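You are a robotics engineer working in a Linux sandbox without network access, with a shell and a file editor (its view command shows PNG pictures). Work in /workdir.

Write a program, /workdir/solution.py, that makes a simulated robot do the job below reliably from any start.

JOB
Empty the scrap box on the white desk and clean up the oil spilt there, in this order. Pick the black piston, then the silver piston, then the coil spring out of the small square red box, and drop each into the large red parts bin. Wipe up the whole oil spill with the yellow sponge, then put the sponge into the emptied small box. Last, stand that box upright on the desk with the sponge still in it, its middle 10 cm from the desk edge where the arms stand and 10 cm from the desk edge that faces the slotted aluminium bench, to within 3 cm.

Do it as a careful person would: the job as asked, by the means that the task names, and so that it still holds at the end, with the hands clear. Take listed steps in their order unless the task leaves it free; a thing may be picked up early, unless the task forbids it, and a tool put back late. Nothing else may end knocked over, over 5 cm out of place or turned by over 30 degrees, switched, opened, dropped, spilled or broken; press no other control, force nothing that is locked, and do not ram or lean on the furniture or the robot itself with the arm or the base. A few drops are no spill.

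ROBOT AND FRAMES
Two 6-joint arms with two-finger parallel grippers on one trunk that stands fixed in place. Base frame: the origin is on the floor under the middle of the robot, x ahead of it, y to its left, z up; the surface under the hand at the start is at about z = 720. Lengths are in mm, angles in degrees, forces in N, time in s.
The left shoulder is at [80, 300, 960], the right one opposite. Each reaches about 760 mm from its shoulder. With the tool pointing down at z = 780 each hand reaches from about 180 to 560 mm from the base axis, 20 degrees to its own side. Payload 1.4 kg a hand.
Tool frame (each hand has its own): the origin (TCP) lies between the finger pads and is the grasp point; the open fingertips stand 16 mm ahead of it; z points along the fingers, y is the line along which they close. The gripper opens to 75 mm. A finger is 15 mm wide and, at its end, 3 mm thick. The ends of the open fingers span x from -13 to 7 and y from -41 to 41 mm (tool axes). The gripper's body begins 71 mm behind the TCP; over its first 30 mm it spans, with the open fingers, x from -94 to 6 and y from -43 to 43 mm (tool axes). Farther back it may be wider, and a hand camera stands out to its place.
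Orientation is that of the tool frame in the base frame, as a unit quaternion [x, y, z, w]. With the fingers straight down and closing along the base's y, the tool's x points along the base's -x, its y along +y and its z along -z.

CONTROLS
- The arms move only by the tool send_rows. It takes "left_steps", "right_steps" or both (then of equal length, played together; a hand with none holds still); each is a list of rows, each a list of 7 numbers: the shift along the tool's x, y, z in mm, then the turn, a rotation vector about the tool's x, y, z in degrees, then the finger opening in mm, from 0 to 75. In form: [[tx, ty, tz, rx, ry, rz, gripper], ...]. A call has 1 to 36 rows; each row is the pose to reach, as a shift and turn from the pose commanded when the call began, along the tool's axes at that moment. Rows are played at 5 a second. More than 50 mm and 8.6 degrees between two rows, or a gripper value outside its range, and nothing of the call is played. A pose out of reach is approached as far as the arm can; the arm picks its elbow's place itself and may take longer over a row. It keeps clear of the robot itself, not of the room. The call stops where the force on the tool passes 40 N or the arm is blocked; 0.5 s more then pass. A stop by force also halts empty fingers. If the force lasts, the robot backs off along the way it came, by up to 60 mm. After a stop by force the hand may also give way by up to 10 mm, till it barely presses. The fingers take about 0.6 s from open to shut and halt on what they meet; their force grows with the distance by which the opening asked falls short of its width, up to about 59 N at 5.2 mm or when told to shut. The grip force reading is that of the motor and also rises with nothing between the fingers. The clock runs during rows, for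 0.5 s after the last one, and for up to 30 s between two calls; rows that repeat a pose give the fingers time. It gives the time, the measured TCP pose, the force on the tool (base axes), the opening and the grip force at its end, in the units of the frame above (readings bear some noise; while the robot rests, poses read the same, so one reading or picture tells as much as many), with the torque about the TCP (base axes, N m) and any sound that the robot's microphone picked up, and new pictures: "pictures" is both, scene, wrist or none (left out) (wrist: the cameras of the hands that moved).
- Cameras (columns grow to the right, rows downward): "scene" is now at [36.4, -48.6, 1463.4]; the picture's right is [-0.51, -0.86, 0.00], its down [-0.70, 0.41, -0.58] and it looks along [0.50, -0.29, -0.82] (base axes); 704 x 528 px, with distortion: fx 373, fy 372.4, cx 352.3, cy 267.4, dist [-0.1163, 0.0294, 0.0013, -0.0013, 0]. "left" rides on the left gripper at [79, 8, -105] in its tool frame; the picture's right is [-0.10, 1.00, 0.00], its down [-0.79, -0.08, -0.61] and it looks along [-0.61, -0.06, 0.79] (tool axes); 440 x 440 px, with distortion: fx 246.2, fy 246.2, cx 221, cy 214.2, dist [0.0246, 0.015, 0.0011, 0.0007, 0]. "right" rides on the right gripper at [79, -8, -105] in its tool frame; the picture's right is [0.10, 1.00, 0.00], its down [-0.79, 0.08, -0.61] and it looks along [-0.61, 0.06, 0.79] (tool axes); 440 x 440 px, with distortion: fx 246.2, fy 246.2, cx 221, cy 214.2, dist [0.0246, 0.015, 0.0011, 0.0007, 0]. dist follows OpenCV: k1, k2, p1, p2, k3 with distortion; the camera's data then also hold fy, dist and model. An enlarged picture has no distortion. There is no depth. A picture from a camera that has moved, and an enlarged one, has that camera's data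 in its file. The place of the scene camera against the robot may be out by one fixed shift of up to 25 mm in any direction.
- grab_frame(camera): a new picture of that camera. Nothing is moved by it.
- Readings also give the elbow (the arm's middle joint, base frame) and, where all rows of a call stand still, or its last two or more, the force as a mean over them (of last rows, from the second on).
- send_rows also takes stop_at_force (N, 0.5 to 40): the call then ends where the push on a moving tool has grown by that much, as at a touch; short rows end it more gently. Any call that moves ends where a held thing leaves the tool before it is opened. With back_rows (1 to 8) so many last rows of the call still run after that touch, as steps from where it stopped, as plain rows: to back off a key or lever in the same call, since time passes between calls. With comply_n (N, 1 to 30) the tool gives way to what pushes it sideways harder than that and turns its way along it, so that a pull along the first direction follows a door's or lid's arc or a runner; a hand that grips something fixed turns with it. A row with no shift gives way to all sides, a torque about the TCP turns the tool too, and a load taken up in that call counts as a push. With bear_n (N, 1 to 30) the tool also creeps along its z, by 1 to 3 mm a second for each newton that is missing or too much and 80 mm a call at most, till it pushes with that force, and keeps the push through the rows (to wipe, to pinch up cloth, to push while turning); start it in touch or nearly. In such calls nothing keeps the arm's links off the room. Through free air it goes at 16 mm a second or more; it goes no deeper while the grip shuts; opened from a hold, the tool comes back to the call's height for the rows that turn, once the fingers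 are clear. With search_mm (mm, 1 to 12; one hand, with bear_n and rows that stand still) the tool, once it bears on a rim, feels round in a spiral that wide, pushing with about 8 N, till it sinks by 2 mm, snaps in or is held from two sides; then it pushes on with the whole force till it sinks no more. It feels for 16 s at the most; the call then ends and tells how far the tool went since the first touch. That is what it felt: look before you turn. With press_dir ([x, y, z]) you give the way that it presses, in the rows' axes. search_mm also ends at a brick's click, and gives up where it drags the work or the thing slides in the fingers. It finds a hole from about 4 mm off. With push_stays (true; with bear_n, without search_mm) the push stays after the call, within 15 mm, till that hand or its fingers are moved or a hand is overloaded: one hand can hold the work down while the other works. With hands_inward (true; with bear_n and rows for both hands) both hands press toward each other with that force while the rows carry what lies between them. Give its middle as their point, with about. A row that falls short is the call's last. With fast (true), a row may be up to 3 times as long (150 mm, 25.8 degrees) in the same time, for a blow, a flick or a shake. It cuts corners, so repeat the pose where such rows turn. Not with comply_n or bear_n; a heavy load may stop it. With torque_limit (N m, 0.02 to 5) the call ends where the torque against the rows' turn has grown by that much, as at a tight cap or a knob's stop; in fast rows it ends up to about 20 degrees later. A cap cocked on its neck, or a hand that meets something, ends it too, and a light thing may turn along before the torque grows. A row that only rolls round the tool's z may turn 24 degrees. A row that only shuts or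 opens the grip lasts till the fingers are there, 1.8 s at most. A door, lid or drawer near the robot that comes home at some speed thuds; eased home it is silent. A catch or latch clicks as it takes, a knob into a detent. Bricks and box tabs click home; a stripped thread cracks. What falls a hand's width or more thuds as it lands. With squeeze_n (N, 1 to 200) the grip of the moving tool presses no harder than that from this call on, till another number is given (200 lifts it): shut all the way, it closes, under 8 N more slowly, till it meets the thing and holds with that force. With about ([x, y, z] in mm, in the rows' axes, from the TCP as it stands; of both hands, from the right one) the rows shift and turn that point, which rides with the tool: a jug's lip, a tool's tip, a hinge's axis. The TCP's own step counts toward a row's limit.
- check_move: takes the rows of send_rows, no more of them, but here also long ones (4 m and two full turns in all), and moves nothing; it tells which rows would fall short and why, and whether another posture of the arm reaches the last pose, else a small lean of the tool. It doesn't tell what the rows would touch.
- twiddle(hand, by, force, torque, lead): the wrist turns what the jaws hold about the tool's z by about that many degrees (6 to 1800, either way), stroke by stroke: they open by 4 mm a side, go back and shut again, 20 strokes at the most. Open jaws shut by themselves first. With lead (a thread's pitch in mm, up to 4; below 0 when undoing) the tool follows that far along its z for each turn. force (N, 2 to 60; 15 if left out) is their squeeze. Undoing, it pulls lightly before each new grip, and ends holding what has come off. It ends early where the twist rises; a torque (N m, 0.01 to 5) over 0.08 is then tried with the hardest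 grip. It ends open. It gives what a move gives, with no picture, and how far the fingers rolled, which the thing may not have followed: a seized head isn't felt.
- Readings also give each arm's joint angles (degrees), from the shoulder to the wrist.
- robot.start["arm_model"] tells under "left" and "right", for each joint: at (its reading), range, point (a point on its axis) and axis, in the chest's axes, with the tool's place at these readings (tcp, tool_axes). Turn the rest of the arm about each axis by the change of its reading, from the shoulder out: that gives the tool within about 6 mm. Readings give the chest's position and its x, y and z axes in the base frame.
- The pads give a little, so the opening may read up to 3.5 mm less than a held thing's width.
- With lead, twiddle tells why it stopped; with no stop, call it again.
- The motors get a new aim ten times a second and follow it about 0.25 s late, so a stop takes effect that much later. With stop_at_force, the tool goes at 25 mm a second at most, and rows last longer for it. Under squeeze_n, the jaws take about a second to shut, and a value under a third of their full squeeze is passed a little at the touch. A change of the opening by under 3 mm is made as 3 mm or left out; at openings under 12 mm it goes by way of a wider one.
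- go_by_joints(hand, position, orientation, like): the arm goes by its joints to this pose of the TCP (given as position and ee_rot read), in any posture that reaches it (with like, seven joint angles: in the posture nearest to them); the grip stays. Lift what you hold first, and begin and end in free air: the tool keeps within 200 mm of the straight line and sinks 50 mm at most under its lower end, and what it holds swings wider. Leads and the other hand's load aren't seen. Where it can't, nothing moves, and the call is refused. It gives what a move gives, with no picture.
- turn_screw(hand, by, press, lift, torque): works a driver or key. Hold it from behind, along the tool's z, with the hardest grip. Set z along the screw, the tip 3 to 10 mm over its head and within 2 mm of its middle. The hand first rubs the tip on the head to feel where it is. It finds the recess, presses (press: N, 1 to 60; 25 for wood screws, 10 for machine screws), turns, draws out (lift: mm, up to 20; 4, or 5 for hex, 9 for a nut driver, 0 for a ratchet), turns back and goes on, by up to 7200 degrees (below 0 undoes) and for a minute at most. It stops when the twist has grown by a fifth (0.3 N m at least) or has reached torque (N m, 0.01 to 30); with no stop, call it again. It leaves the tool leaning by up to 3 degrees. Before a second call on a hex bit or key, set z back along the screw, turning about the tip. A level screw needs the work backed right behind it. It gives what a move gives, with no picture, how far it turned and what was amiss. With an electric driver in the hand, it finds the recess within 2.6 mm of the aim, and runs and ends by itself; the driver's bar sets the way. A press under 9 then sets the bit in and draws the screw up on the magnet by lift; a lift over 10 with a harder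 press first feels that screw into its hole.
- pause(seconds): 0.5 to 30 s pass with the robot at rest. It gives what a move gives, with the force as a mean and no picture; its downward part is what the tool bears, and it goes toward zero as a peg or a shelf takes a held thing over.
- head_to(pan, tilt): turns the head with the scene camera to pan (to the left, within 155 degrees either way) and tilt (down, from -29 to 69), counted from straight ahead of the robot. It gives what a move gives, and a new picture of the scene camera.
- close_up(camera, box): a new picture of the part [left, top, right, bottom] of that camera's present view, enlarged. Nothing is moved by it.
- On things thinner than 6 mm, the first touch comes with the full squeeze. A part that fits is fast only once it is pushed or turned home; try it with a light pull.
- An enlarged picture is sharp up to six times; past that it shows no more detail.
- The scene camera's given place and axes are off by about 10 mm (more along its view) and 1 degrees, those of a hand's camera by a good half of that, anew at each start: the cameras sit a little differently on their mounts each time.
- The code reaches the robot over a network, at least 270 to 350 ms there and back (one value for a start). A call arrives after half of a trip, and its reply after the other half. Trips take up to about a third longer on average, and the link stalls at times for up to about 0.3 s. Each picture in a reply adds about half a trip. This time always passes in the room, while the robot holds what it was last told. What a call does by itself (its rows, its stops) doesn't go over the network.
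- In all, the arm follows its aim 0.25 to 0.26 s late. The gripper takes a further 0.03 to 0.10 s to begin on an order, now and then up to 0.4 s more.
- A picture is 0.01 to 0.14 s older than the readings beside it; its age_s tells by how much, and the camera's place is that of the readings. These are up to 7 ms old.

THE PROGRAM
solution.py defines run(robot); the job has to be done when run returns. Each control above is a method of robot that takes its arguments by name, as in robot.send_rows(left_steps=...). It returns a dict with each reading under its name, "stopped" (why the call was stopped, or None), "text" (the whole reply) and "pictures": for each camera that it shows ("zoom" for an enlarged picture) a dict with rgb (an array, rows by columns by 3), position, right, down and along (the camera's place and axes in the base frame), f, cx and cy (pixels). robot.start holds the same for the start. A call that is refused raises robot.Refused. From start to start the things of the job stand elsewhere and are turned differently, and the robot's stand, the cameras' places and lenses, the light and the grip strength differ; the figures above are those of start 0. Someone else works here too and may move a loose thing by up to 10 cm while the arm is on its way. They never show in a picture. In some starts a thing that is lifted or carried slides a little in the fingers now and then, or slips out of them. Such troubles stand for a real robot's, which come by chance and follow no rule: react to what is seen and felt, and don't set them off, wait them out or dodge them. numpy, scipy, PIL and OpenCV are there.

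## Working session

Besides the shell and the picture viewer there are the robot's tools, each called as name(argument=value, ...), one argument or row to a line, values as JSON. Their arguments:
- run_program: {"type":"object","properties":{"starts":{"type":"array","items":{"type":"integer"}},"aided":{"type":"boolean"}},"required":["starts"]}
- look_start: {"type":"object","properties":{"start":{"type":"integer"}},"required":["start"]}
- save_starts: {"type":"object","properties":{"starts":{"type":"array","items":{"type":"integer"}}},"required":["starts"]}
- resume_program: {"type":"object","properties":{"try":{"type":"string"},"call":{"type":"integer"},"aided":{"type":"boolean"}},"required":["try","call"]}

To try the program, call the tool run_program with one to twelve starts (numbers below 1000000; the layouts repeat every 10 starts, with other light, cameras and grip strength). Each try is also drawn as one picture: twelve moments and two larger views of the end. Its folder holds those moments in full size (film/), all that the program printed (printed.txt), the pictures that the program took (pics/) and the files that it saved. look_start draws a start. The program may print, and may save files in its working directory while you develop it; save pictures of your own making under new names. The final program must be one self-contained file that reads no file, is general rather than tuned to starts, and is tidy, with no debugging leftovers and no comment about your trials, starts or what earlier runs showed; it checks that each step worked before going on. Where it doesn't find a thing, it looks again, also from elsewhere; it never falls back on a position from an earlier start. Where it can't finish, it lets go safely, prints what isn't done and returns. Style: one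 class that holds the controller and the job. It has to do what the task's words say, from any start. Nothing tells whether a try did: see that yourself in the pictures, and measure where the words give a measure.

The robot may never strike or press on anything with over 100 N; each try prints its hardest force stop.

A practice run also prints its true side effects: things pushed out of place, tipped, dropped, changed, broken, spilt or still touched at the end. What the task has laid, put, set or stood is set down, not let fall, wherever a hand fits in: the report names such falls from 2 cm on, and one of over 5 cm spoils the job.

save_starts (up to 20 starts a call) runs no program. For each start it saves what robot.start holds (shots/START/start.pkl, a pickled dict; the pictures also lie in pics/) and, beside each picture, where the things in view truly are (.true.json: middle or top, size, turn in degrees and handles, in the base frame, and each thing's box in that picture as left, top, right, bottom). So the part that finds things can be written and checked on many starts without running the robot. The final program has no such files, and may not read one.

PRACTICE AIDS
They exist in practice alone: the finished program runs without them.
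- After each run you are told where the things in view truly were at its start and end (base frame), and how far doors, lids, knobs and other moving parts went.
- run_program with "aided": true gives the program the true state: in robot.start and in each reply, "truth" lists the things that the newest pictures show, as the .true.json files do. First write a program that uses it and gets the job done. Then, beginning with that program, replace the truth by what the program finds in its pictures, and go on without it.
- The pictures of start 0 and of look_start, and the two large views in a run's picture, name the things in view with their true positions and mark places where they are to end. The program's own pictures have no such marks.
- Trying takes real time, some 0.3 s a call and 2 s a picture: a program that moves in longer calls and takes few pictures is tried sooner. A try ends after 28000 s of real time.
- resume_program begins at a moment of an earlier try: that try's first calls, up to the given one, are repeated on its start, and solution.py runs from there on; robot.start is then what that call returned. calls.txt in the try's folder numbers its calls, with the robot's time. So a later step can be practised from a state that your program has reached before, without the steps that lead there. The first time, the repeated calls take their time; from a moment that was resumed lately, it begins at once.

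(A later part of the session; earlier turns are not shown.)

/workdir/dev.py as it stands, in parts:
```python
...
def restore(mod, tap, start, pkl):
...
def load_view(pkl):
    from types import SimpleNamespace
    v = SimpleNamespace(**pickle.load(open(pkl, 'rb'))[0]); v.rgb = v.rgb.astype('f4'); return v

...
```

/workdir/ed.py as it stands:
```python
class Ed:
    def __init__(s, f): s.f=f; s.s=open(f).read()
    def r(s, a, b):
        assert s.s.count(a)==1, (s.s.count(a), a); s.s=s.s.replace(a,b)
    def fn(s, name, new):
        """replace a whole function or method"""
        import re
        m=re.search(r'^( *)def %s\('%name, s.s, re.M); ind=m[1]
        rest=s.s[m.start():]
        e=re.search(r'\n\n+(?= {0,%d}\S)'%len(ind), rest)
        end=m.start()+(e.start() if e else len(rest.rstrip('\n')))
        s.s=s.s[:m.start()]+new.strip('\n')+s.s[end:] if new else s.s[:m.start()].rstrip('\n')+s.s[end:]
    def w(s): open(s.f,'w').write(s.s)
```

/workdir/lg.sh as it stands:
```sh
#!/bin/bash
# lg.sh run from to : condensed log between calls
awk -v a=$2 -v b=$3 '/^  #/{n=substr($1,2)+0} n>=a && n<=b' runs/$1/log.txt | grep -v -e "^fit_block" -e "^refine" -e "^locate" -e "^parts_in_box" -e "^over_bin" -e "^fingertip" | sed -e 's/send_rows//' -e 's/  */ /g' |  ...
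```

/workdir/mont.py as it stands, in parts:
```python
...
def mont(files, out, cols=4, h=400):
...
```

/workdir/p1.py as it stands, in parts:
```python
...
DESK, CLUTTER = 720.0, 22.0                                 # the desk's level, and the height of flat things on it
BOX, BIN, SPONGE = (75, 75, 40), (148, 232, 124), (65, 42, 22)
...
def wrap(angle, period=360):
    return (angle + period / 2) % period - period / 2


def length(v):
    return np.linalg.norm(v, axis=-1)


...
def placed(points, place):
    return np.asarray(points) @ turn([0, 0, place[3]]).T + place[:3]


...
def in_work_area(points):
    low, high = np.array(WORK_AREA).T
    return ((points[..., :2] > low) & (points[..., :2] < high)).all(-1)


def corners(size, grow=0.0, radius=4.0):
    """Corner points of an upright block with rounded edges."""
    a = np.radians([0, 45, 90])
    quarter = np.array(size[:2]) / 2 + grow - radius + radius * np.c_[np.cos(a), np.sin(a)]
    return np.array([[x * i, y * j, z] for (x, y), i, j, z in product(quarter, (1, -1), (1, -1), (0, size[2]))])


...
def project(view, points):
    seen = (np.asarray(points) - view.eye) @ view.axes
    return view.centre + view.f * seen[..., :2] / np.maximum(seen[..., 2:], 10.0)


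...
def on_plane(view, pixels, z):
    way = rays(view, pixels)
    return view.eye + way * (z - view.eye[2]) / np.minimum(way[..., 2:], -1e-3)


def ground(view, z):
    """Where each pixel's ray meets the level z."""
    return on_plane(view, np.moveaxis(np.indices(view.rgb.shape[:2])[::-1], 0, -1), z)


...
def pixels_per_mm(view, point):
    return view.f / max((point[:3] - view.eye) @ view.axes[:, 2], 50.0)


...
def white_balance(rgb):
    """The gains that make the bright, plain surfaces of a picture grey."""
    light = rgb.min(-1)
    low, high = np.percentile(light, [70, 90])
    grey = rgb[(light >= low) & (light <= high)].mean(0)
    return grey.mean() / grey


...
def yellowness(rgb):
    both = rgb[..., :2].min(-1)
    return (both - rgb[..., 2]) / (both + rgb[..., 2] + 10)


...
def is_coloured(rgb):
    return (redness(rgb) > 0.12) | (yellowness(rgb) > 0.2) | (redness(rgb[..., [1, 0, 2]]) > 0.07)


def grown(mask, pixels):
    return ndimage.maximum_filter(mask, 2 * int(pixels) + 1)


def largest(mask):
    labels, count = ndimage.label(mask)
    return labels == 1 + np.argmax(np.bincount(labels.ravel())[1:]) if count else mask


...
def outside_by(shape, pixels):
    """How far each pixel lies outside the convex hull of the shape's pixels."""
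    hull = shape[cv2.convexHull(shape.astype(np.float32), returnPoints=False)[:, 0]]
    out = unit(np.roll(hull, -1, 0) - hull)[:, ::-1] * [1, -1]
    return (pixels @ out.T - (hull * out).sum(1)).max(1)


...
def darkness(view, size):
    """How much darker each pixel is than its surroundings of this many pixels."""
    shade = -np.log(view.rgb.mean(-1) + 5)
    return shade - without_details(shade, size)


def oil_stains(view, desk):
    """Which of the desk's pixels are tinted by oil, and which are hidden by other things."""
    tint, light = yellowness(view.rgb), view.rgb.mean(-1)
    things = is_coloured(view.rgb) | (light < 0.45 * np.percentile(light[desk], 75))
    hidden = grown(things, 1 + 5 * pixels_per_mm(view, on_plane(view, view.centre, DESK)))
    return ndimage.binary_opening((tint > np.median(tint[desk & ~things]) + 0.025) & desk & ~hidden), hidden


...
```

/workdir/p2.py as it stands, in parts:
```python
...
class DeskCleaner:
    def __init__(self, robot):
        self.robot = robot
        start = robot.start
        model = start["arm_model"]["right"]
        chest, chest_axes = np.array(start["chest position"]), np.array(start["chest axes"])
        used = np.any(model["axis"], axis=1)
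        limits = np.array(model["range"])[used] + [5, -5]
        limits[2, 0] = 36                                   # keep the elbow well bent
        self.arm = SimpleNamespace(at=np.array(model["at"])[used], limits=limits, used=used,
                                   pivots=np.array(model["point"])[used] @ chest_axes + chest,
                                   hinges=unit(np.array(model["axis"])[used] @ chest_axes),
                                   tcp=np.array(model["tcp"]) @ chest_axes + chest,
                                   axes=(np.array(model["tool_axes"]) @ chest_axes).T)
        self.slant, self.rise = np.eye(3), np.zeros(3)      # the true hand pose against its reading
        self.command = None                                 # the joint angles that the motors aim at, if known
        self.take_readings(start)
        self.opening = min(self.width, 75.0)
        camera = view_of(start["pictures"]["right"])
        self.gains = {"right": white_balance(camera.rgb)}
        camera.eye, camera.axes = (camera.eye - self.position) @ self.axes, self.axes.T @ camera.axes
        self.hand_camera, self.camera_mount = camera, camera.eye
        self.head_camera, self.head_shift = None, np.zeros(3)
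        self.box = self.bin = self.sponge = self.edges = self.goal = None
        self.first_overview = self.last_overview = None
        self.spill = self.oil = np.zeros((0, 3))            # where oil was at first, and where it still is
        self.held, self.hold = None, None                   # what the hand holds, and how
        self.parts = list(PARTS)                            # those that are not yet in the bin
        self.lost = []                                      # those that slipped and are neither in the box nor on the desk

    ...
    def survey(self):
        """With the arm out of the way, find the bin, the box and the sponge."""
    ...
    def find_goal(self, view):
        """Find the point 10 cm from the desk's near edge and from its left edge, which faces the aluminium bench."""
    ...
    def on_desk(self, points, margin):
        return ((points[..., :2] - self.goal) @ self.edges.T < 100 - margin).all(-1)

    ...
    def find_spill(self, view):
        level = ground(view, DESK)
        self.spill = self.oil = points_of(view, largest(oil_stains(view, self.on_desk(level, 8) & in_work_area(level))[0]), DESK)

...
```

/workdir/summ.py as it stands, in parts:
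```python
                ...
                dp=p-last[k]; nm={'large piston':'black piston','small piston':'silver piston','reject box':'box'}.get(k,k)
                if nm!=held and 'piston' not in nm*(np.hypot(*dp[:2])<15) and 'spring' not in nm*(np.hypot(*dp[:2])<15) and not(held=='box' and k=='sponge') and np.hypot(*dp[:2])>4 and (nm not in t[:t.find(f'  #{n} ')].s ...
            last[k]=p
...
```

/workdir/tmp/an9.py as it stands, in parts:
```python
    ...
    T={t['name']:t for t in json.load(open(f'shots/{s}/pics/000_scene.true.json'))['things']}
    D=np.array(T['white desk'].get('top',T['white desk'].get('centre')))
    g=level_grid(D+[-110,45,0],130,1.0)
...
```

View /workdir/runs/013_start20/film.png

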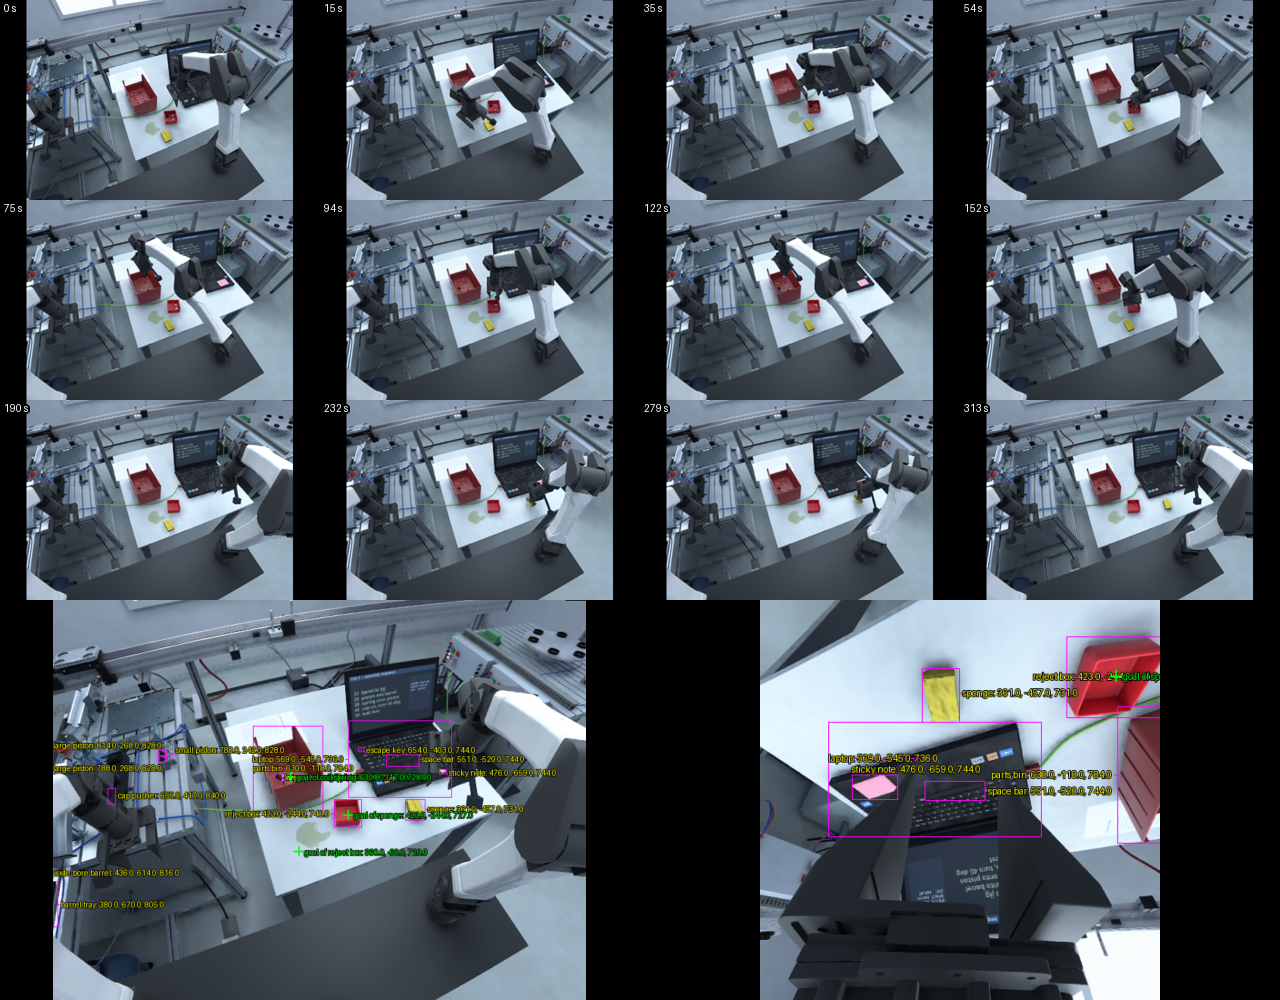

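```bash
cd /workdir && bash lg.sh 013_start20 0 16 170; ls runs/013_start20/*.pkl | head; cat oilpics.sh; cat mont.py
```

```text
 TRUTH large piston [ 439. -233. 735. 0. 0.] 163.0
 TRUTH parts bin [ 630. -118. 784. 93. 1.] 93.0
 TRUTH small piston [ 398. -255. 735. 0. 0.] 163.0
 TRUTH coil spring [ 429. -265. 732. 0. 0.] 163.0
 TRUTH sponge [ 320. -170. 731. 0. 0.] 
 TRUTH reject box [ 419. -244. 740. 163. 0.] 163.0
 #1 [8] t=2.4 p=[397.6, -302.2, 897.1] F=[-0.1, 0.2, -2.6] w=75.0/0.0 
 move to [ 398.2 -302. 899.6 0.1 0.2 -0.1] err [-0.6 -0.2 -2.5 0. -0.3 0. ] True
 #2 [14] t=6.0 p=[300.2, -419.5, 962.1] F=[2.7, -0.6, 0.8] w=75.0/0.0 
 move to [ 300. -420. 960. -25. 15. 0.] err [0.2 0.5 2.1 0.1 0.4 0.2] True
 #3 head_to[0] t=7.4 p=[300.1, -419.5, 962.0] F=[3.0, -0.6, 1.4] w=75.0/0.0 
 #4 close_up scene [145, 122, 590, 456]
sponge_in_box(<view>) -> False
survey() -> <view>
find_goal(<view>) -> None
 #5 [2] t=10.4 p=[300.0, -419.5, 962.0] F=[2.2, -0.8, 1.4] w=75.0/0.0 
free_spots() -> <(42, 2)>
 #6 [19] t=15.1 p=[321.0, -97.6, 801.1] F=[-3.0, -2.9, 0.7] w=75.0/0.1 
 move to [320.7 -97.6 800. 27.5 0. 0. ] err [ 0.3 0. 1.1 0. 0.1 -0.1] True
 #7 close_up right [97, 66, 341, 309]
 #8 [10] t=18.6 p=[330.4, -106.0, 799.9] F=[-1.1, -0.5, 0.2] w=75.0/0.1 
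 move to [ 328.8 -105.9 800. 47.5 0. 0. ] err [ 1.6 -0.1 -0.1 -0.1 0. 0.1] True
 #9 close_up right [97, 66, 341, 309]
calibrate_hand_camera() -> None
 #10 close_up scene [340, 245, 441, 320]
 #11 [14] t=23.6 p=[425.3, -252.0, 838.9] F=[-4.8, 0.3, -0.3] w=75.0/0.0 
 move to [ 427.5 -250.2 837.7 6.9 0. 0. ] err [-2.2 -1.8 1.2 0. 0.2 -0.2] True
look_at([ 410.3 -257.8 720. 72. ], 58, 0) -> True
 #12 close_up right [119, 2, 323, 207]
see_box True [ 420.7 -243.7 720. 75.2] rise 2.3 slant [0.7 1.9 0. ]
 #13 close_up right [144, 39, 325, 219]
see_box True [ 420.7 -243.6 720. 75.3] rise 2.4 slant [ 0.7 1.9 -0. ]
look_into_box() -> <view>
 #14 [16] t=29.0 p=[299.8, -419.3, 957.7] F=[1.8, 0.3, -1.2] w=75.0/0.0 
 move to [ 300. -420. 960. -25. 15. 0.] err [-0.2 0.7 0.1 -0. 0.1 -0.1] True
 #15 close_up scene [330, 241, 439, 323]
align_head_camera() -> None
 #16 close_up scene [145, 122, 590, 456]
sponge_in_box(<view>) -> False
survey() -> <view>
find_goal(<view>) -> None
find_spill(<view>) -> None
prepare() -> None
runs/013_start20/v004.pkl
runs/013_start20/v007.pkl
runs/013_start20/v009.pkl
runs/013_start20/v010.pkl
runs/013_start20/v012.pkl
runs/013_start20/v013.pkl
runs/013_start20/v015.pkl
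runs/013_start20/v016.pkl
runs/013_start20/v018.pkl
runs/013_start20/v021.pkl
#!/bin/bash
for r in "$@"; do grep -B3 "^look_for_oil" runs/$r/log.txt | grep close_up | awk -v r=$r '{printf "runs/%s/v%03d.jpg ", r, substr($1,2)}'; done
import sys
from PIL import Image, ImageDraw
def mont(files, out, cols=4, h=400):
    ims=[Image.open(f).convert('RGB') if isinstance(f,str) else Image.fromarray(f) for f in files]
    ims=[im.resize((int(im.width*h/im.height),h),Image.LANCZOS) for im in ims]
    for im,f in zip(ims,files):
        if isinstance(f,str): ImageDraw.Draw(im).text((3,3),f.split('/')[-1],fill=(255,255,0))
    rows=[ims[i:i+cols] for i in range(0,len(ims),cols)]
    o=Image.new('RGB',(max(sum(i.width for i in r) for r in rows),h*len(rows)))
    for j,r in enumerate(rows):
        x=0
        for im in r: o.paste(im,(x,j*h)); x+=im.width
    o.save(out)
if __name__=='__main__':
    mont(sys.argv[3:],'/workdir/tmp/m.png',int(sys.argv[1]),int(sys.argv[2]))
```

```bash
cd /workdir && cat > tmp/t_oil.py <<'EOF'
import sys; sys.path.insert(0,'/workdir')
import dev, glob, numpy as np, cv2
mod={}; exec(open('/workdir/p1.py').read()+open('/workdir/p2.py').read(), mod); globals().update(mod)
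r=sys.argv[1]
job=dev.restore(mod,None,0,sorted(glob.glob(f'/workdir/runs/{r}/v*.pkl'))[10])
v=dev.load_view(f'/workdir/runs/{r}/v004.pkl'); v.eye=job.first_overview.eye
level=ground(v,DESK); desk=job.on_desk(level,8)&in_work_area(level)
oil,hid=oil_stains(v,desk)
print(job.spill.min(0),job.spill.max(0),len(job.spill))
t=yellowness(v.rgb)
a=v.rgb.clip(0,255).astype('u1'); b=a.copy(); b[hid]=(b[hid]*0.5+[0,0,120]).astype('u1'); b[oil]=[255,0,255]; b[~desk]//=3
c=cv2.applyColorMap(((t+0.05)*800).clip(0,255).astype('u1'),cv2.COLORMAP_JET)[...,::-1]
import mont; mont.mont([a,b,np.ascontiguousarray(c)],'/workdir/tmp/m.png',2,528)
EOF
python3 tmp/t_oil.py 013_start20; bash oilpics.sh 013_start20
```

```text
[ 780. -236.  720.] [980.  40. 720.] 2566
runs/013_start20/v083.jpg runs/013_start20/v098.jpg runs/013_start20/v101.jpg runs/013_start20/v104.jpg runs/013_start20/v107.jpg runs/013_start20/v110.jpg runs/013_start20/v113.jpg runs/013_start20/v116.jpg runs/013_start20/v119.jpg runs/013_start20/v122.jpg 
```

View /workdir/tmp/m.png

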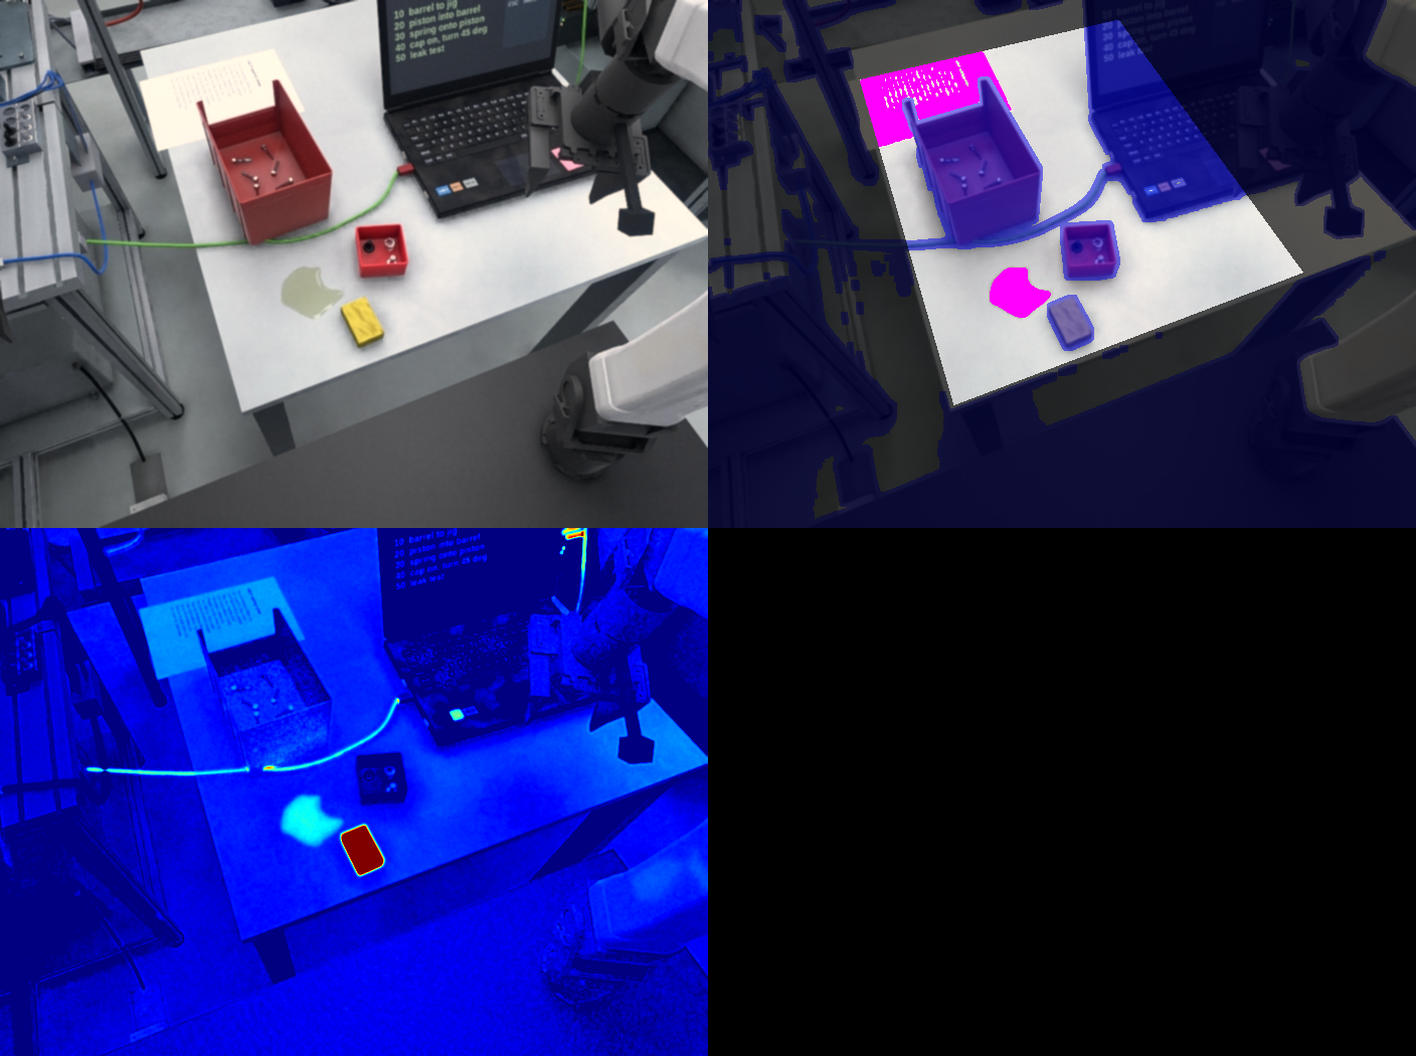

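save_starts(
  starts=[30,31,32,33,34,35,36,37,38,39,40,41,42,43,44,45,46,47,48,49],
)

```text
shots/30: start.pkl, pics/000_scene.true.json, pics/000_right.true.json, pics/000_left.true.json
shots/31: start.pkl, pics/000_scene.true.json, pics/000_right.true.json, pics/000_left.true.json
shots/32: start.pkl, pics/000_scene.true.json, pics/000_right.true.json, pics/000_left.true.json
shots/33: start.pkl, pics/000_scene.true.json, pics/000_right.true.json, pics/000_left.true.json
shots/34: start.pkl, pics/000_scene.true.json, pics/000_right.true.json, pics/000_left.true.json
shots/35: start.pkl, pics/000_scene.true.json, pics/000_right.true.json, pics/000_left.true.json
shots/36: start.pkl, pics/000_scene.true.json, pics/000_right.true.json, pics/000_left.true.json
shots/37: start.pkl, pics/000_scene.true.json, pics/000_right.true.json, pics/000_left.true.json
shots/38: start.pkl, pics/000_scene.true.json, pics/000_right.true.json, pics/000_left.true.json
shots/39: start.pkl, pics/000_scene.true.json, pics/000_right.true.json, pics/000_left.true.json
shots/40: start.pkl, pics/000_scene.true.json, pics/000_right.true.json, pics/000_left.true.json
shots/41: start.pkl, pics/000_scene.true.json, pics/000_right.true.json, pics/000_left.true.json
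shots/42: start.pkl, pics/000_scene.true.json, pics/000_right.true.json, pics/000_left.true.json
shots/43: start.pkl, pics/000_scene.true.json, pics/000_right.true.json, pics/000_left.true.json
shots/44: start.pkl, pics/000_scene.true.json, pics/000_right.true.json, pics/000_left.true.json
shots/45: start.pkl, pics/000_scene.true.json, pics/000_right.true.json, pics/000_left.true.json
shots/46: start.pkl, pics/000_scene.true.json, pics/000_right.true.json, pics/000_left.true.json
shots/47: start.pkl, pics/000_scene.true.json, pics/000_right.true.json, pics/000_left.true.json
shots/48: start.pkl, pics/000_scene.true.json, pics/000_right.true.json, pics/000_left.true.json
shots/49: start.pkl, pics/000_scene.true.json, pics/000_right.true.json, pics/000_left.true.json
```

save_starts(
  starts=[50,51,52,53,54,55,56,57,58,59,60,61,62,63,64,65,66,67,68,69],
)

```text
shots/50: start.pkl, pics/000_scene.true.json, pics/000_right.true.json, pics/000_left.true.json
shots/51: start.pkl, pics/000_scene.true.json, pics/000_right.true.json, pics/000_left.true.json
shots/52: start.pkl, pics/000_scene.true.json, pics/000_right.true.json, pics/000_left.true.json
shots/53: start.pkl, pics/000_scene.true.json, pics/000_right.true.json, pics/000_left.true.json
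shots/54: start.pkl, pics/000_scene.true.json, pics/000_right.true.json, pics/000_left.true.json
shots/55: start.pkl, pics/000_scene.true.json, pics/000_right.true.json, pics/000_left.true.json
shots/56: start.pkl, pics/000_scene.true.json, pics/000_right.true.json, pics/000_left.true.json
shots/57: start.pkl, pics/000_scene.true.json, pics/000_right.true.json, pics/000_left.true.json
shots/58: start.pkl, pics/000_scene.true.json, pics/000_right.true.json, pics/000_left.true.json
shots/59: start.pkl, pics/000_scene.true.json, pics/000_right.true.json, pics/000_left.true.json
shots/60: start.pkl, pics/000_scene.true.json, pics/000_right.true.json, pics/000_left.true.json
shots/61: start.pkl, pics/000_scene.true.json, pics/000_right.true.json, pics/000_left.true.json
shots/62: start.pkl, pics/000_scene.true.json, pics/000_right.true.json, pics/000_left.true.json
shots/63: start.pkl, pics/000_scene.true.json, pics/000_right.true.json, pics/000_left.true.json
shots/64: start.pkl, pics/000_scene.true.json, pics/000_right.true.json, pics/000_left.true.json
shots/65: start.pkl, pics/000_scene.true.json, pics/000_right.true.json, pics/000_left.true.json
shots/66: start.pkl, pics/000_scene.true.json, pics/000_right.true.json, pics/000_left.true.json
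shots/67: start.pkl, pics/000_scene.true.json, pics/000_right.true.json, pics/000_left.true.json
shots/68: start.pkl, pics/000_scene.true.json, pics/000_right.true.json, pics/000_left.true.json
shots/69: start.pkl, pics/000_scene.true.json, pics/000_right.true.json, pics/000_left.true.json
```

save_starts(
  starts=[70,71,72,73,74,75,76,77,78,79,80,81,82,83,84,85,86,87,88,89],
)

```text
shots/70: start.pkl, pics/000_scene.true.json, pics/000_right.true.json, pics/000_left.true.json
shots/71: start.pkl, pics/000_scene.true.json, pics/000_right.true.json, pics/000_left.true.json
shots/72: start.pkl, pics/000_scene.true.json, pics/000_right.true.json, pics/000_left.true.json
shots/73: start.pkl, pics/000_scene.true.json, pics/000_right.true.json, pics/000_left.true.json
shots/74: start.pkl, pics/000_scene.true.json, pics/000_right.true.json, pics/000_left.true.json
shots/75: start.pkl, pics/000_scene.true.json, pics/000_right.true.json, pics/000_left.true.json
shots/76: start.pkl, pics/000_scene.true.json, pics/000_right.true.json, pics/000_left.true.json
shots/77: start.pkl, pics/000_scene.true.json, pics/000_right.true.json, pics/000_left.true.json
shots/78: start.pkl, pics/000_scene.true.json, pics/000_right.true.json, pics/000_left.true.json
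shots/79: start.pkl, pics/000_scene.true.json, pics/000_right.true.json, pics/000_left.true.json
shots/80: start.pkl, pics/000_scene.true.json, pics/000_right.true.json, pics/000_left.true.json
shots/81: start.pkl, pics/000_scene.true.json, pics/000_right.true.json, pics/000_left.true.json
shots/82: start.pkl, pics/000_scene.true.json, pics/000_right.true.json, pics/000_left.true.json
shots/83: start.pkl, pics/000_scene.true.json, pics/000_right.true.json, pics/000_left.true.json
shots/84: start.pkl, pics/000_scene.true.json, pics/000_right.true.json, pics/000_left.true.json
shots/85: start.pkl, pics/000_scene.true.json, pics/000_right.true.json, pics/000_left.true.json
shots/86: start.pkl, pics/000_scene.true.json, pics/000_right.true.json, pics/000_left.true.json
shots/87: start.pkl, pics/000_scene.true.json, pics/000_right.true.json, pics/000_left.true.json
shots/88: start.pkl, pics/000_scene.true.json, pics/000_right.true.json, pics/000_left.true.json
shots/89: start.pkl, pics/000_scene.true.json, pics/000_right.true.json, pics/000_left.true.json
```

```bash
cd /workdir && cat > tshots.py <<'EOF'
"""Emulate the first overview from saved start pictures and run the head-camera perception on it."""
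import sys, glob, json, pickle, numpy as np, cv2, os
sys.path.insert(0,'/workdir')
mod={}; exec(open('/workdir/p1.py').read()+open('/workdir/p2.py').read(), mod); mod.pop('__name__',None); globals().update(mod)
np.set_printoptions(suppress=True, precision=2, linewidth=200)
class Fake:
    Refused=KeyError
    def __init__(s,n):
        s.start=pickle.load(open(f'/workdir/shots/{n}/start.pkl','rb')); s.p=s.start['pictures']['scene']
        s.j=json.load(open(f'/workdir/shots/{n}/pics/000_scene.json')) if os.path.exists(f'/workdir/shots/{n}/pics/000_scene.json') else s.p
        t=json.load(open(f'/workdir/shots/{n}/pics/000_scene.true.json')); t=t if isinstance(t,list) else t.get('things',t)
        s.truth={x['name']:x for x in t}
    def head_to(s,**k): return {'pictures':{'scene':s.p}}
    def close_up(s,camera,box):
        p=s.p; z=704/(box[2]-box[0]); fy=p.get('fy',p['f'])
        K=np.array([[p['f'],0,p['cx']],[0,fy,p['cy']],[0,0,1]]); N=np.array([[p['f']*z,0,(p['cx']-box[0])*z],[0,p['f']*z,(p['cy']-box[1])*z],[0,0,1]])
        m=cv2.initUndistortRectifyMap(K,np.array(p['dist'],float),None,N,(704,528),cv2.CV_32FC1)
        return {'pictures':{'zoom':{**p,'rgb':cv2.remap(p['rgb'],*m,cv2.INTER_CUBIC),'f':N[0,0],'cx':N[0,2],'cy':N[1,2]}}}
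def load(n):
    f=Fake(n); job=DeskCleaner(f); job.park=lambda:None
    return f,job
if __name__=='__main__':
    for n in sorted(int(d.split('/')[-1]) for d in glob.glob('/workdir/shots/*')):
        f,job=load(n); D=np.array(f.truth['white desk']['centre'][:2]) if 'white desk' in f.truth else np.array(f.truth['sponge']['centre'][:2])+[200,20]
        try:
            v=job.survey(); job.find_goal(v); job.find_spill(v)
            e=job.box[:2]-f.truth['reject box']['centre'][:2]
            print(n,'box',e.round(),'goal',(job.goal-e-D-[-160,90]).round(),'bin',(job.bin[:2]-e-f.truth['parts bin']['centre'][:2]).round(),'sp',(job.sponge[:2]-e-D-[-200,-20]).round(),'oil',(job.spill.mean(0)[:2]-e-D).round(),len(job.spill))
        except Exception as x: print(n,'ERR',repr(x))
EOF
python3 tshots.py 2>&1 | tail -85
```

```text
Traceback (most recent call last):
  File "/workdir/tshots.py", line 24, in <module>
    f,job=load(n); D=np.array(f.truth['white desk']['centre'][:2]) if 'white desk' in f.truth else np.array(f.truth['sponge']['centre'][:2])+[200,20]
                              ~~~~~~~~~~~~~~~~~~~~~^^^^^^^^^^
KeyError: 'centre'
```

```bash
cd /workdir && head -c 900 shots/30/pics/000_scene.true.json | tr -d '\n ' ; echo; grep -A12 '"white desk"' shots/30/pics/000_scene.true.json | tr -d '\n ' | cut -c1-300
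```

```text
{"time_s":0.0,"things":[{"name":"largepiston","centre":[439.0,-233.0,735.0],"size":[20.0,20.0,22.0],"yaw":163.0,"tilt":0,"foot_top_z":[724.0,746.0],"box":[381,247,389,256]},{"name":"partsbin","centre":[630.0,-118.0,784.0],"size":[150.0,235.0,125.0],"yaw":93.0,"tilt":1,"foot_top_z":[720.0,848.0],"handles":[[744.0,-112.0,786.0]],"box":[282,135,366,242]},{"name":"smallpiston","centre":[398.0,-255.0,735.0],"size":[16.0,16.0,22.0],"yaw":163.0,"tilt":0,"foot_top_z":[724.0,746.0]},{"name":"coilspring","centre":[429.0,-265.0,732.0],"size":[15.0,15.0,16.0],"yaw":163.0,"tilt":0,"foot_top_z":[724.0,740.0],"box":[396,248,402,256]},{"name":"sponge","centre":[320.0,-170.0,731.0],"corners":[[289.0,-192.0,732.0],[353.0,-189.0,732.0],[351.0,-148.0,732.0],[287.0,-151.0,732.0]],"top_z":742.0,"
{"time_s":0.0,"things":[{"name":"largepiston","centre":[439.0,-233.0,735.0],"size":[20.0,20.0,22.0],"yaw":163.0,"tilt":0,"foot_top_z":[724.0,746.0],"box":[381,247,389,256]},{"name":"partsbin","centre":[630.0,-118.0,784.0],"size":[150.0,235.0,125.0],"yaw":93.0,"tilt":1,"foot_top_z":[720.0,848.0],"han
```

```bash
cd /workdir && sed -i "s/D=np.array(f.truth\['white desk'\]\['centre'\]\[:2\]) if 'white desk' in f.truth else /D=/" tshots.py && python3 tshots.py 2>&1 | tail -85 | sed -e 's/\.//g' -e 's/  */ /g'
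```

```text
0 box [-14 16] goal [ 1 -10] bin [-0 -0] sp [-1 -1] oil [-121 35] 361
1 box [17 8] goal [ -2 -10] bin [ 3 -4] sp [-3 -0] oil [-120 35] 362
2 box [ 4 -19] goal [-3 1] bin [14 5] sp [-3 2] oil [-118 40] 396
3 box [-26 -1] goal [ 1 -2] bin [ 6 -2] sp [-1 3] oil [-117 38] 385
4 box [-10 -22] goal [-1 -0] bin [16 -1] sp [-1 1] oil [-117 40] 374
5 box [-24 -5] goal [-1 -6] bin [-5 1] sp [-6 3] oil [-124 38] 370
6 box [-12 -1] goal [ 2 -8] bin [-3 2] sp [-1 -0] oil [-120 36] 359
7 box [ -7 -11] goal [0 1] bin [12 -1] sp [1 3] oil [-115 40] 377
8 box [16 -5] goal [ -6 -11] bin [-6 -0] sp [-5 -1] oil [-125 36] 362
9 box [15 -2] goal [ 2 -5] bin [ 3 -2] sp [-2 2] oil [-119 38] 361
10 box [-15 2] goal [ 0 -2] bin [-52 -4] sp [-1 1] oil [-119 38] 384
11 box [12 28] goal [ 3 -3] bin [ 8 -2] sp [0 1] oil [-116 38] 370
12 box [ 21 -15] goal [-2 -0] bin [11 3] sp [-1 2] oil [-118 39] 393
13 box [ 10 -17] goal [-1 -2] bin [7 2] sp [-1 4] oil [-117 40] 379
14 box [ 13 -13] goal [ 2 -9] bin [ 1 -2] sp [-0 -2] oil [-118 35] 363
15 box [ 12 -32] goal [-8 1] bin [3 7] sp [-3 3] oil [-123 42] 390
16 box [-17 -14] goal [ 4 -3] bin [ 6 -8] sp [-1 3] oil [362 61] 1968
17 box [ 6 12] goal [-3 -9] bin [ 0 -1] sp [-4 -0] oil [-121 36] 357
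18 box [6 9] goal [-1 -9] bin [ 5 -1] sp [-3 0] oil [-120 35] 368
19 box [ 5 -26] goal [ 3 -8] bin [-2 -4] sp [-1 -0] oil [378 55] 2353
30 box [-1 27] goal [-4 1] bin [-49 -4] sp [-4 2] oil [-119 41] 362
31 box [-7 -2] goal [-0 -3] bin [3 0] sp [-4 3] oil [-121 39] 375
32 box [31 -4] goal [-5 -0] bin [7 5] sp [-4 2] oil [-120 40] 395
33 box [-28 -0] goal [ 7 -8] bin [ 2 -4] sp [5 2] oil [-116 36] 361
34 box [11 -5] goal [-5 -4] bin [-4 7] sp [-5 3] oil [-125 40] 372
35 box [-15 -5] goal [-3 1] bin [5 2] sp [-3 4] oil [-120 40] 389
36 box [2 5] goal [-3 -5] bin [ 6 -2] sp [-2 0] oil [346 80] 1344
37 box [-19 -8] goal [ 4 -3] bin [8 0] sp [-1 2] oil [-117 39] 372
38 box [-14 -7] goal [ 4 -6] bin [ 0 -1] sp [-2 1] oil [-121 38] 345
39 box [ -1 -31] goal [-2 -2] bin [-0 6] sp [-3 2] oil [-122 40] 375
40 box [ 3 -12] goal [-6 1] bin [7 0] sp [-4 2] oil [-121 41] 396
41 box [-22 -10] goal [ 0 -15] bin [ -7 -11] sp [-3 -3] oil [376 6] 4234
42 box [ 3 22] goal [-4 -2] bin [6 4] sp [-2 1] oil [-120 39] 379
43 box [ -2 -10] goal [-3 2] bin [14 3] sp [-3 3] oil [-177 -258] 1567
44 box [ 4 10] goal [ 0 -7] bin [ 2 -2] sp [-2 -0] oil [348 107] 1049
45 box [-11 19] goal [ 4 -10] bin [-1 -5] sp [-1 -1] oil [-119 35] 355
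46 box [-1 18] goal [ 0 -8] bin [-0 -5] sp [ 0 -2] oil [-121 36] 368
47 box [-1 21] goal [ 3 -3] bin [13 -2] sp [1 1] oil [-114 38] 378
48 box [-21 -5] goal [-6 -4] bin [0 4] sp [-4 1] oil [-122 39] 365
49 box [ 19 -18] goal [1 1] bin [20 1] sp [0 3] oil [-114 41] 387
50 box [-4 -4] goal [ 2 -3] bin [-59 -5] sp [-2 3] oil [-119 39] 375
51 box [-19 4] goal [ 1 -4] bin [10 -5] sp [1 1] oil [-115 37] 374
52 box [-1 11] goal [ 2 -8] bin [2 2] sp [-1 -1] oil [-117 36] 364
53 box [-3 20] goal [ 2 -3] bin [ 9 -2] sp [1 2] oil [-117 38] 372
54 box [23 -9] goal [ 5 -11] bin [ 2 -7] sp [ 4 -3] oil [-117 33] 367
55 box [22 -6] goal [-3 2] bin [8 1] sp [-1 3] oil [-119 42] 273
56 box [-14 -8] goal [-1 2] bin [ 8 -5] sp [-2 3] oil [-118 41] 380
57 box [-0 13] goal [ 6 -3] bin [10 0] sp [-0 2] oil [401 57] 1840
58 box [11 10] goal [-1 -9] bin [-2 0] sp [-4 -1] oil [-122 37] 365
59 box [14 24] goal [ -0 -12] bin [ 3 -7] sp [ 1 -3] oil [-117 33] 364
60 box [-18 -9] goal [ 1 -2] bin [ 4 -1] sp [-1 3] oil [-118 39] 372
61 box [ -3 -27] goal [ 4 -1] bin [ 8 -4] sp [1 3] oil [-116 39] 379
62 box [ 14 -25] goal [-3 -3] bin [6 1] sp [-2 1] oil [343 37] 1229
63 box [16 14] goal [ 2 -4] bin [ 9 -1] sp [3 2] oil [-117 39] 372
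64 box [ 22 -24] goal [ 0 -3] bin [11 -1] sp [-0 -0] oil [-117 38] 375
65 box [ -4 -33] goal [-3 3] bin [6 4] sp [-3 4] oil [-120 41] 373
66 box [25 -5] goal [-6 -4] bin [6 0] sp [-4 0] oil [-122 37] 384
67 box [ 17 -33] goal [ -3 -11] bin [ 1 -2] sp [-4 -0] oil [379 54] 1872
68 box [-3 25] goal [ 1 -0] bin [12 3] sp [-1 2] oil [-118 41] 383
69 box [-16 -20] goal [ 4 -6] bin [ 6 -5] sp [0 2] oil [-117 37] 369
70 box [-7 19] goal [-2 -3] bin [-58 -2] sp [-3 2] oil [381 46] 1952
71 box [5 5] goal [2 5] bin [10 3] sp [-1 6] oil [-117 44] 399
72 box [-5 17] goal [ 4 -12] bin [-7 2] sp [ 4 -2] oil [-118 34] 359
73 box [-21 -6] goal [ 4 -8] bin [ 3 -5] sp [0 0] oil [-117 36] 360
74 box [-39 6] goal [ 0 -10] bin [-1 -5] sp [-3 -2] oil [-123 35] 360
75 box [ -3 -16] goal [1 0] bin [ 7 -3] sp [-1 3] oil [-117 39] 382
76 box [ 9 -17] goal [-3 1] bin [ 3 -1] sp [-3 3] oil [-121 41] 385
77 box [-19 36] goal [10 -1] bin [11 -6] sp [2 2] oil [-112 38] 377
78 box [-16 -8] goal [ 3 -5] bin [ 8 -4] sp [-1 1] oil [-117 37] 360
79 box [21 -4] goal [ 2 -14] bin [ -7 -11] sp [-3 -2] oil [-122 32] 362
80 box [-1 4] goal [ 2 -5] bin [ 3 -1] sp [-2 1] oil [-119 38] 367
81 box [-26 -16] goal [2 4] bin [14 -4] sp [1 5] oil [-113 41] 385
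82 box [ 27 -28] goal [-0 -2] bin [10 -1] sp [-1 3] oil [-117 38] 383
83 box [-21 27] goal [ 9 -6] bin [ 4 -2] sp [7 2] oil [-113 38] 370
84 box [-22 16] goal [ 1 -9] bin [ 1 -2] sp [-0 -3] oil [-120 35] 357
85 box [-3 8] goal [-5 2] bin [8 3] sp [-3 2] oil [-120 41] 389
86 box [ -5 -11] goal [-2 3] bin [11 -5] sp [-3 4] oil [-119 41] 386
87 box [ 14 -17] goal [-4 1] bin [11 6] sp [-1 3] oil [-117 41] 384
88 box [ 1 -6] goal [ 1 -2] bin [15 1] sp [-1 3] oil [-205 -335] 683
89 box [-23 -28] goal [-1 2] bin [11 4] sp [-2 5] oil [-118 42] 381
```

```bash
cd /workdir && cat > tmp/t2.py <<'EOF'
import sys; sys.path.insert(0,'/workdir')
from tshots import *
import mont
ims=[]
for n in sys.argv[1:]:
    f,job=load(n); v=job.survey(); a=v.rgb.clip(0,255).astype('u1').copy()
    cv2.polylines(a,[cv2.convexHull(project(v,placed(corners(BIN),job.bin)).astype('i4'))],True,(0,255,255),1)
    cv2.putText(a,n,(10,40),0,1.2,(255,255,0),2); ims.append(a)
mont.mont(ims,'/workdir/tmp/m.png',3,390)
EOF
python3 tmp/t2.py 41 43 88 55 70 50; grep -h "^fit_block" runs/013_start20/log.txt | head -3;  grep -h "^fit_block" runs/010_start10/log.txt | head -3
```

```text
fit_block -> [ 623.  -132.9  720.    90.6]
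fit_block -> [ 410.3 -257.8  720.    72. ]
fit_block -> [ 309.3 -184.3  720.     4. ]
fit_block -> [ 620.2 -117.8  720.    92.7]
fit_block -> [ 404.4 -242.1  720.   -18.1]
fit_block -> [ 303.9 -166.4  720.     3.3]
```

View /workdir/tmp/m.png

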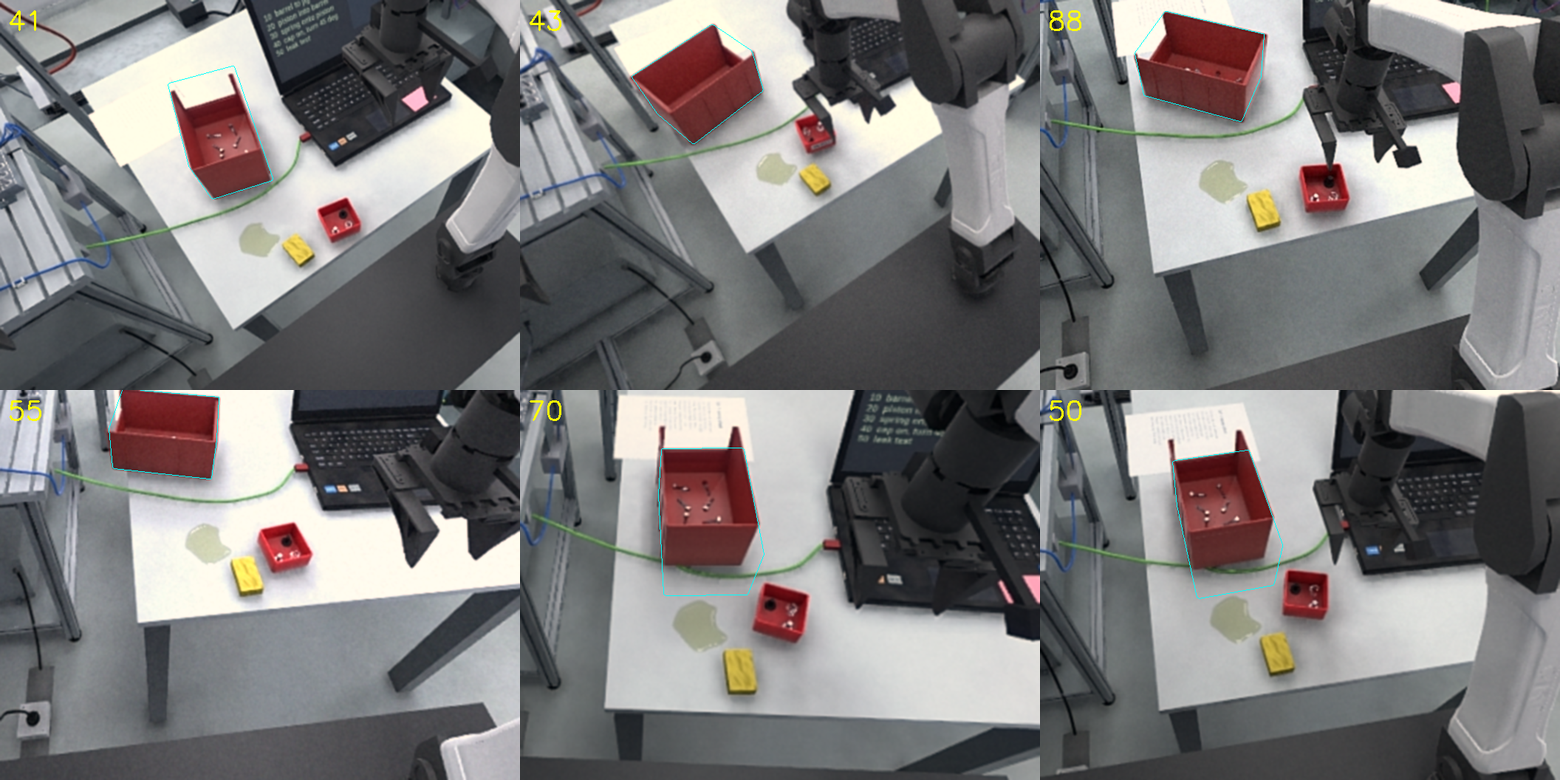

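```bash
cd /workdir && cat > tmp/t3.py <<'EOF'
import sys; sys.path.insert(0,'/workdir')
from tshots import *
rows=[]
for n in sorted(int(d.split('/')[-1]) for d in glob.glob('/workdir/shots/*')):
    f,job=load(n); v=job.survey(); job.find_goal(v)
    level=ground(v,DESK); desk=job.on_desk(level,8)&in_work_area(level)
    c=job.sponge[:2]+[82,57]; d=length(level[...,:2]-c)
    _,hid=oil_stains(v,desk); s=pixels_per_mm(v,job.box)
    t=yellowness(v.rgb); dk=darkness(v,130*s); t0=np.median(t[desk&~hid])
    ring=(d>65)&(d<110)&desk&~hid; other=(d>65)&desk&~hid
    cand=ndimage.binary_opening(other&(t>t0+.025)&(dk>.1))
    rows.append([n,np.median(t[d<25])-t0,np.median(t[d<25])-np.median(t[ring]),np.median(dk[d<25]),np.percentile(t[ring],99.9)-np.median(t[ring]),largest(cand).sum()/s/s/1000,largest(cand&(t>t0+.04)).sum()/s/s/1000])
rows=np.array(rows); np.set_printoptions(precision=3)
print(np.percentile(rows,[0,5,50,95,100],axis=0)); print(rows[np.argsort(-rows[:,5])[:6]]); print(rows[np.argsort(-rows[:,4])[:6]]); print(rows[np.argsort(rows[:,1])[:4]])
EOF
python3 tmp/t3.py
```

```text
[[ 0.     0.046  0.052  0.17   0.005  0.     0.   ]
 [ 3.95   0.071  0.075  0.188  0.007  0.     0.   ]
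 [49.5    0.082  0.082  0.234  0.011  0.     0.   ]
 [85.05   0.087  0.087  0.28   0.021  0.     0.   ]
 [89.     0.088  0.088  0.311  0.028  0.     0.   ]]
[[0.    0.087 0.086 0.244 0.01  0.    0.   ]
 [1.    0.08  0.081 0.259 0.013 0.    0.   ]
 [2.    0.083 0.085 0.199 0.007 0.    0.   ]
 [3.    0.087 0.087 0.253 0.021 0.    0.   ]
 [4.    0.071 0.075 0.311 0.013 0.    0.   ]
 [5.    0.086 0.086 0.231 0.018 0.    0.   ]]
[[53.     0.08   0.082  0.236  0.028  0.     0.   ]
 [18.     0.083  0.083  0.247  0.027  0.     0.   ]
 [38.     0.068  0.073  0.217  0.021  0.     0.   ]
 [80.     0.082  0.083  0.215  0.021  0.     0.   ]
 [ 3.     0.087  0.087  0.253  0.021  0.     0.   ]
 [82.     0.084  0.086  0.2    0.02   0.     0.   ]]
[[55.     0.046  0.052  0.204  0.013  0.     0.   ]
 [38.     0.068  0.073  0.217  0.021  0.     0.   ]
 [41.     0.069  0.075  0.251  0.007  0.     0.   ]
 [36.     0.069  0.074  0.228  0.011  0.     0.   ]]
```

```bash
cd /workdir && cat > tmp/e.py <<'EOF'
import sys; sys.path.insert(0,'/workdir')
from ed import Ed
e=Ed('p1.py')
e.r('''    light = rgb.min(-1)
    low, high = np.percentile(light, [70, 90])
''','''    rgb = rgb[rgb.max(-1) <= max(np.median(rgb), 248)]      # overexposed pixels don't show the cast
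    light = rgb.min(-1)
    low, high = np.percentile(light, [75, 95])
''')
e.r('''    starts = [[*middle''','''    edge = edge[(outside_by(edge, edge) > -3 * slack) | (np.arange(len(edge)) % 4 == 0)]   # notches count for less
    starts = [[*middle''')
e.fn('oil_stains','''
def oil_stains(view, desk):
    """Which of the desk's pixels are tinted and darkened by oil, and which are hidden by other things."""
    tint, light = yellowness(view.rgb), view.rgb.mean(-1)
    scale = pixels_per_mm(view, on_plane(view, view.centre, DESK))
    things = is_coloured(view.rgb) | (light < 0.45 * np.percentile(light[desk], 75))
    hidden = grown(things, 1 + 5 * scale)
    stained = (tint > np.median(tint[desk & ~things]) + 0.025) & (darkness(view, 130 * scale) > 0.07)
    return ndimage.binary_opening(stained & desk & ~hidden), hidden
''')
e.w()
e=Ed('p2.py')
e.r('''        view.rgb *= self.gains.setdefault(camera, white_balance(view.rgb))
''','''        gains = self.gains.setdefault(camera, white_balance(view.rgb))
        view.rgb = np.minimum(view.rgb * gains, 255 * gains.min())
''')
e.w()
EOF
python3 tmp/e.py && cat > tmp/t4.py <<'EOF'
import sys; sys.path.insert(0,'/workdir')
from tshots import *
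rows=[]
for n in sorted(int(d.split('/')[-1]) for d in glob.glob('/workdir/shots/*')):
    f,job=load(n); D=np.array(f.truth['sponge']['centre'][:2])+[200,20]
    v=job.survey(); job.find_goal(v); job.find_spill(v)
    e=job.box[:2]-f.truth['reject box']['centre'][:2]
    rows.append([n,*(job.goal-e-D-[-160,90]),*(job.bin[:2]-e-f.truth['parts bin']['centre'][:2]),wrap(job.bin[3]-f.truth['parts bin']['yaw'],180),wrap(job.box[3]-f.truth['reject box']['yaw'],90),*(job.sponge[:2]-e-D-[-200,-20]),*(job.spill.mean(0)[:2]-e-D),len(job.spill),*job.gains['right']])
rows=np.array(rows); print(np.percentile(rows,[0,5,50,95,100],axis=0)); print(rows[abs(rows[:,3:5]).max(1)>22])
EOF
python3 tmp/t4.py; sed -i "s/nm\*(np.hypot(\*dp\[:2\])<15)/nm*int(np.hypot(*dp[:2])<15)/g" summ.py; python3 summ.py runs/013_*
```

```text
[[   0.     -8.08  -15.31   -7.68  -10.75   -2.71   -8.28   -5.86   -3.16 -124.37   31.99  327.      1.      0.98    0.87]
 [   3.95   -5.12  -11.36   -4.84   -6.79   -2.21   -5.21   -4.17   -2.38 -122.39   34.61  347.95    1.05    0.99    0.89]
 [  49.5     0.21   -3.09    5.72   -0.88   -0.19   -0.6    -1.24    1.63 -118.4    38.36  364.      1.11    1.      0.92]
 [  85.05    5.85    2.12   14.43    5.33    1.34    2.61    2.77    3.61 -113.73   41.64  387.      1.15    1.      0.95]
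 [  89.     10.24    5.16   20.71    7.22    1.82    7.27    6.87    5.81 -111.72   44.28  389.      1.18    1.02    0.99]]
[]
013_start11 144 P D - P D - P D - STOP#95:left S W sits L B down
013_start20 127 P D - P D - P D - STOP#92:left S W W W W W W W W W W down
```

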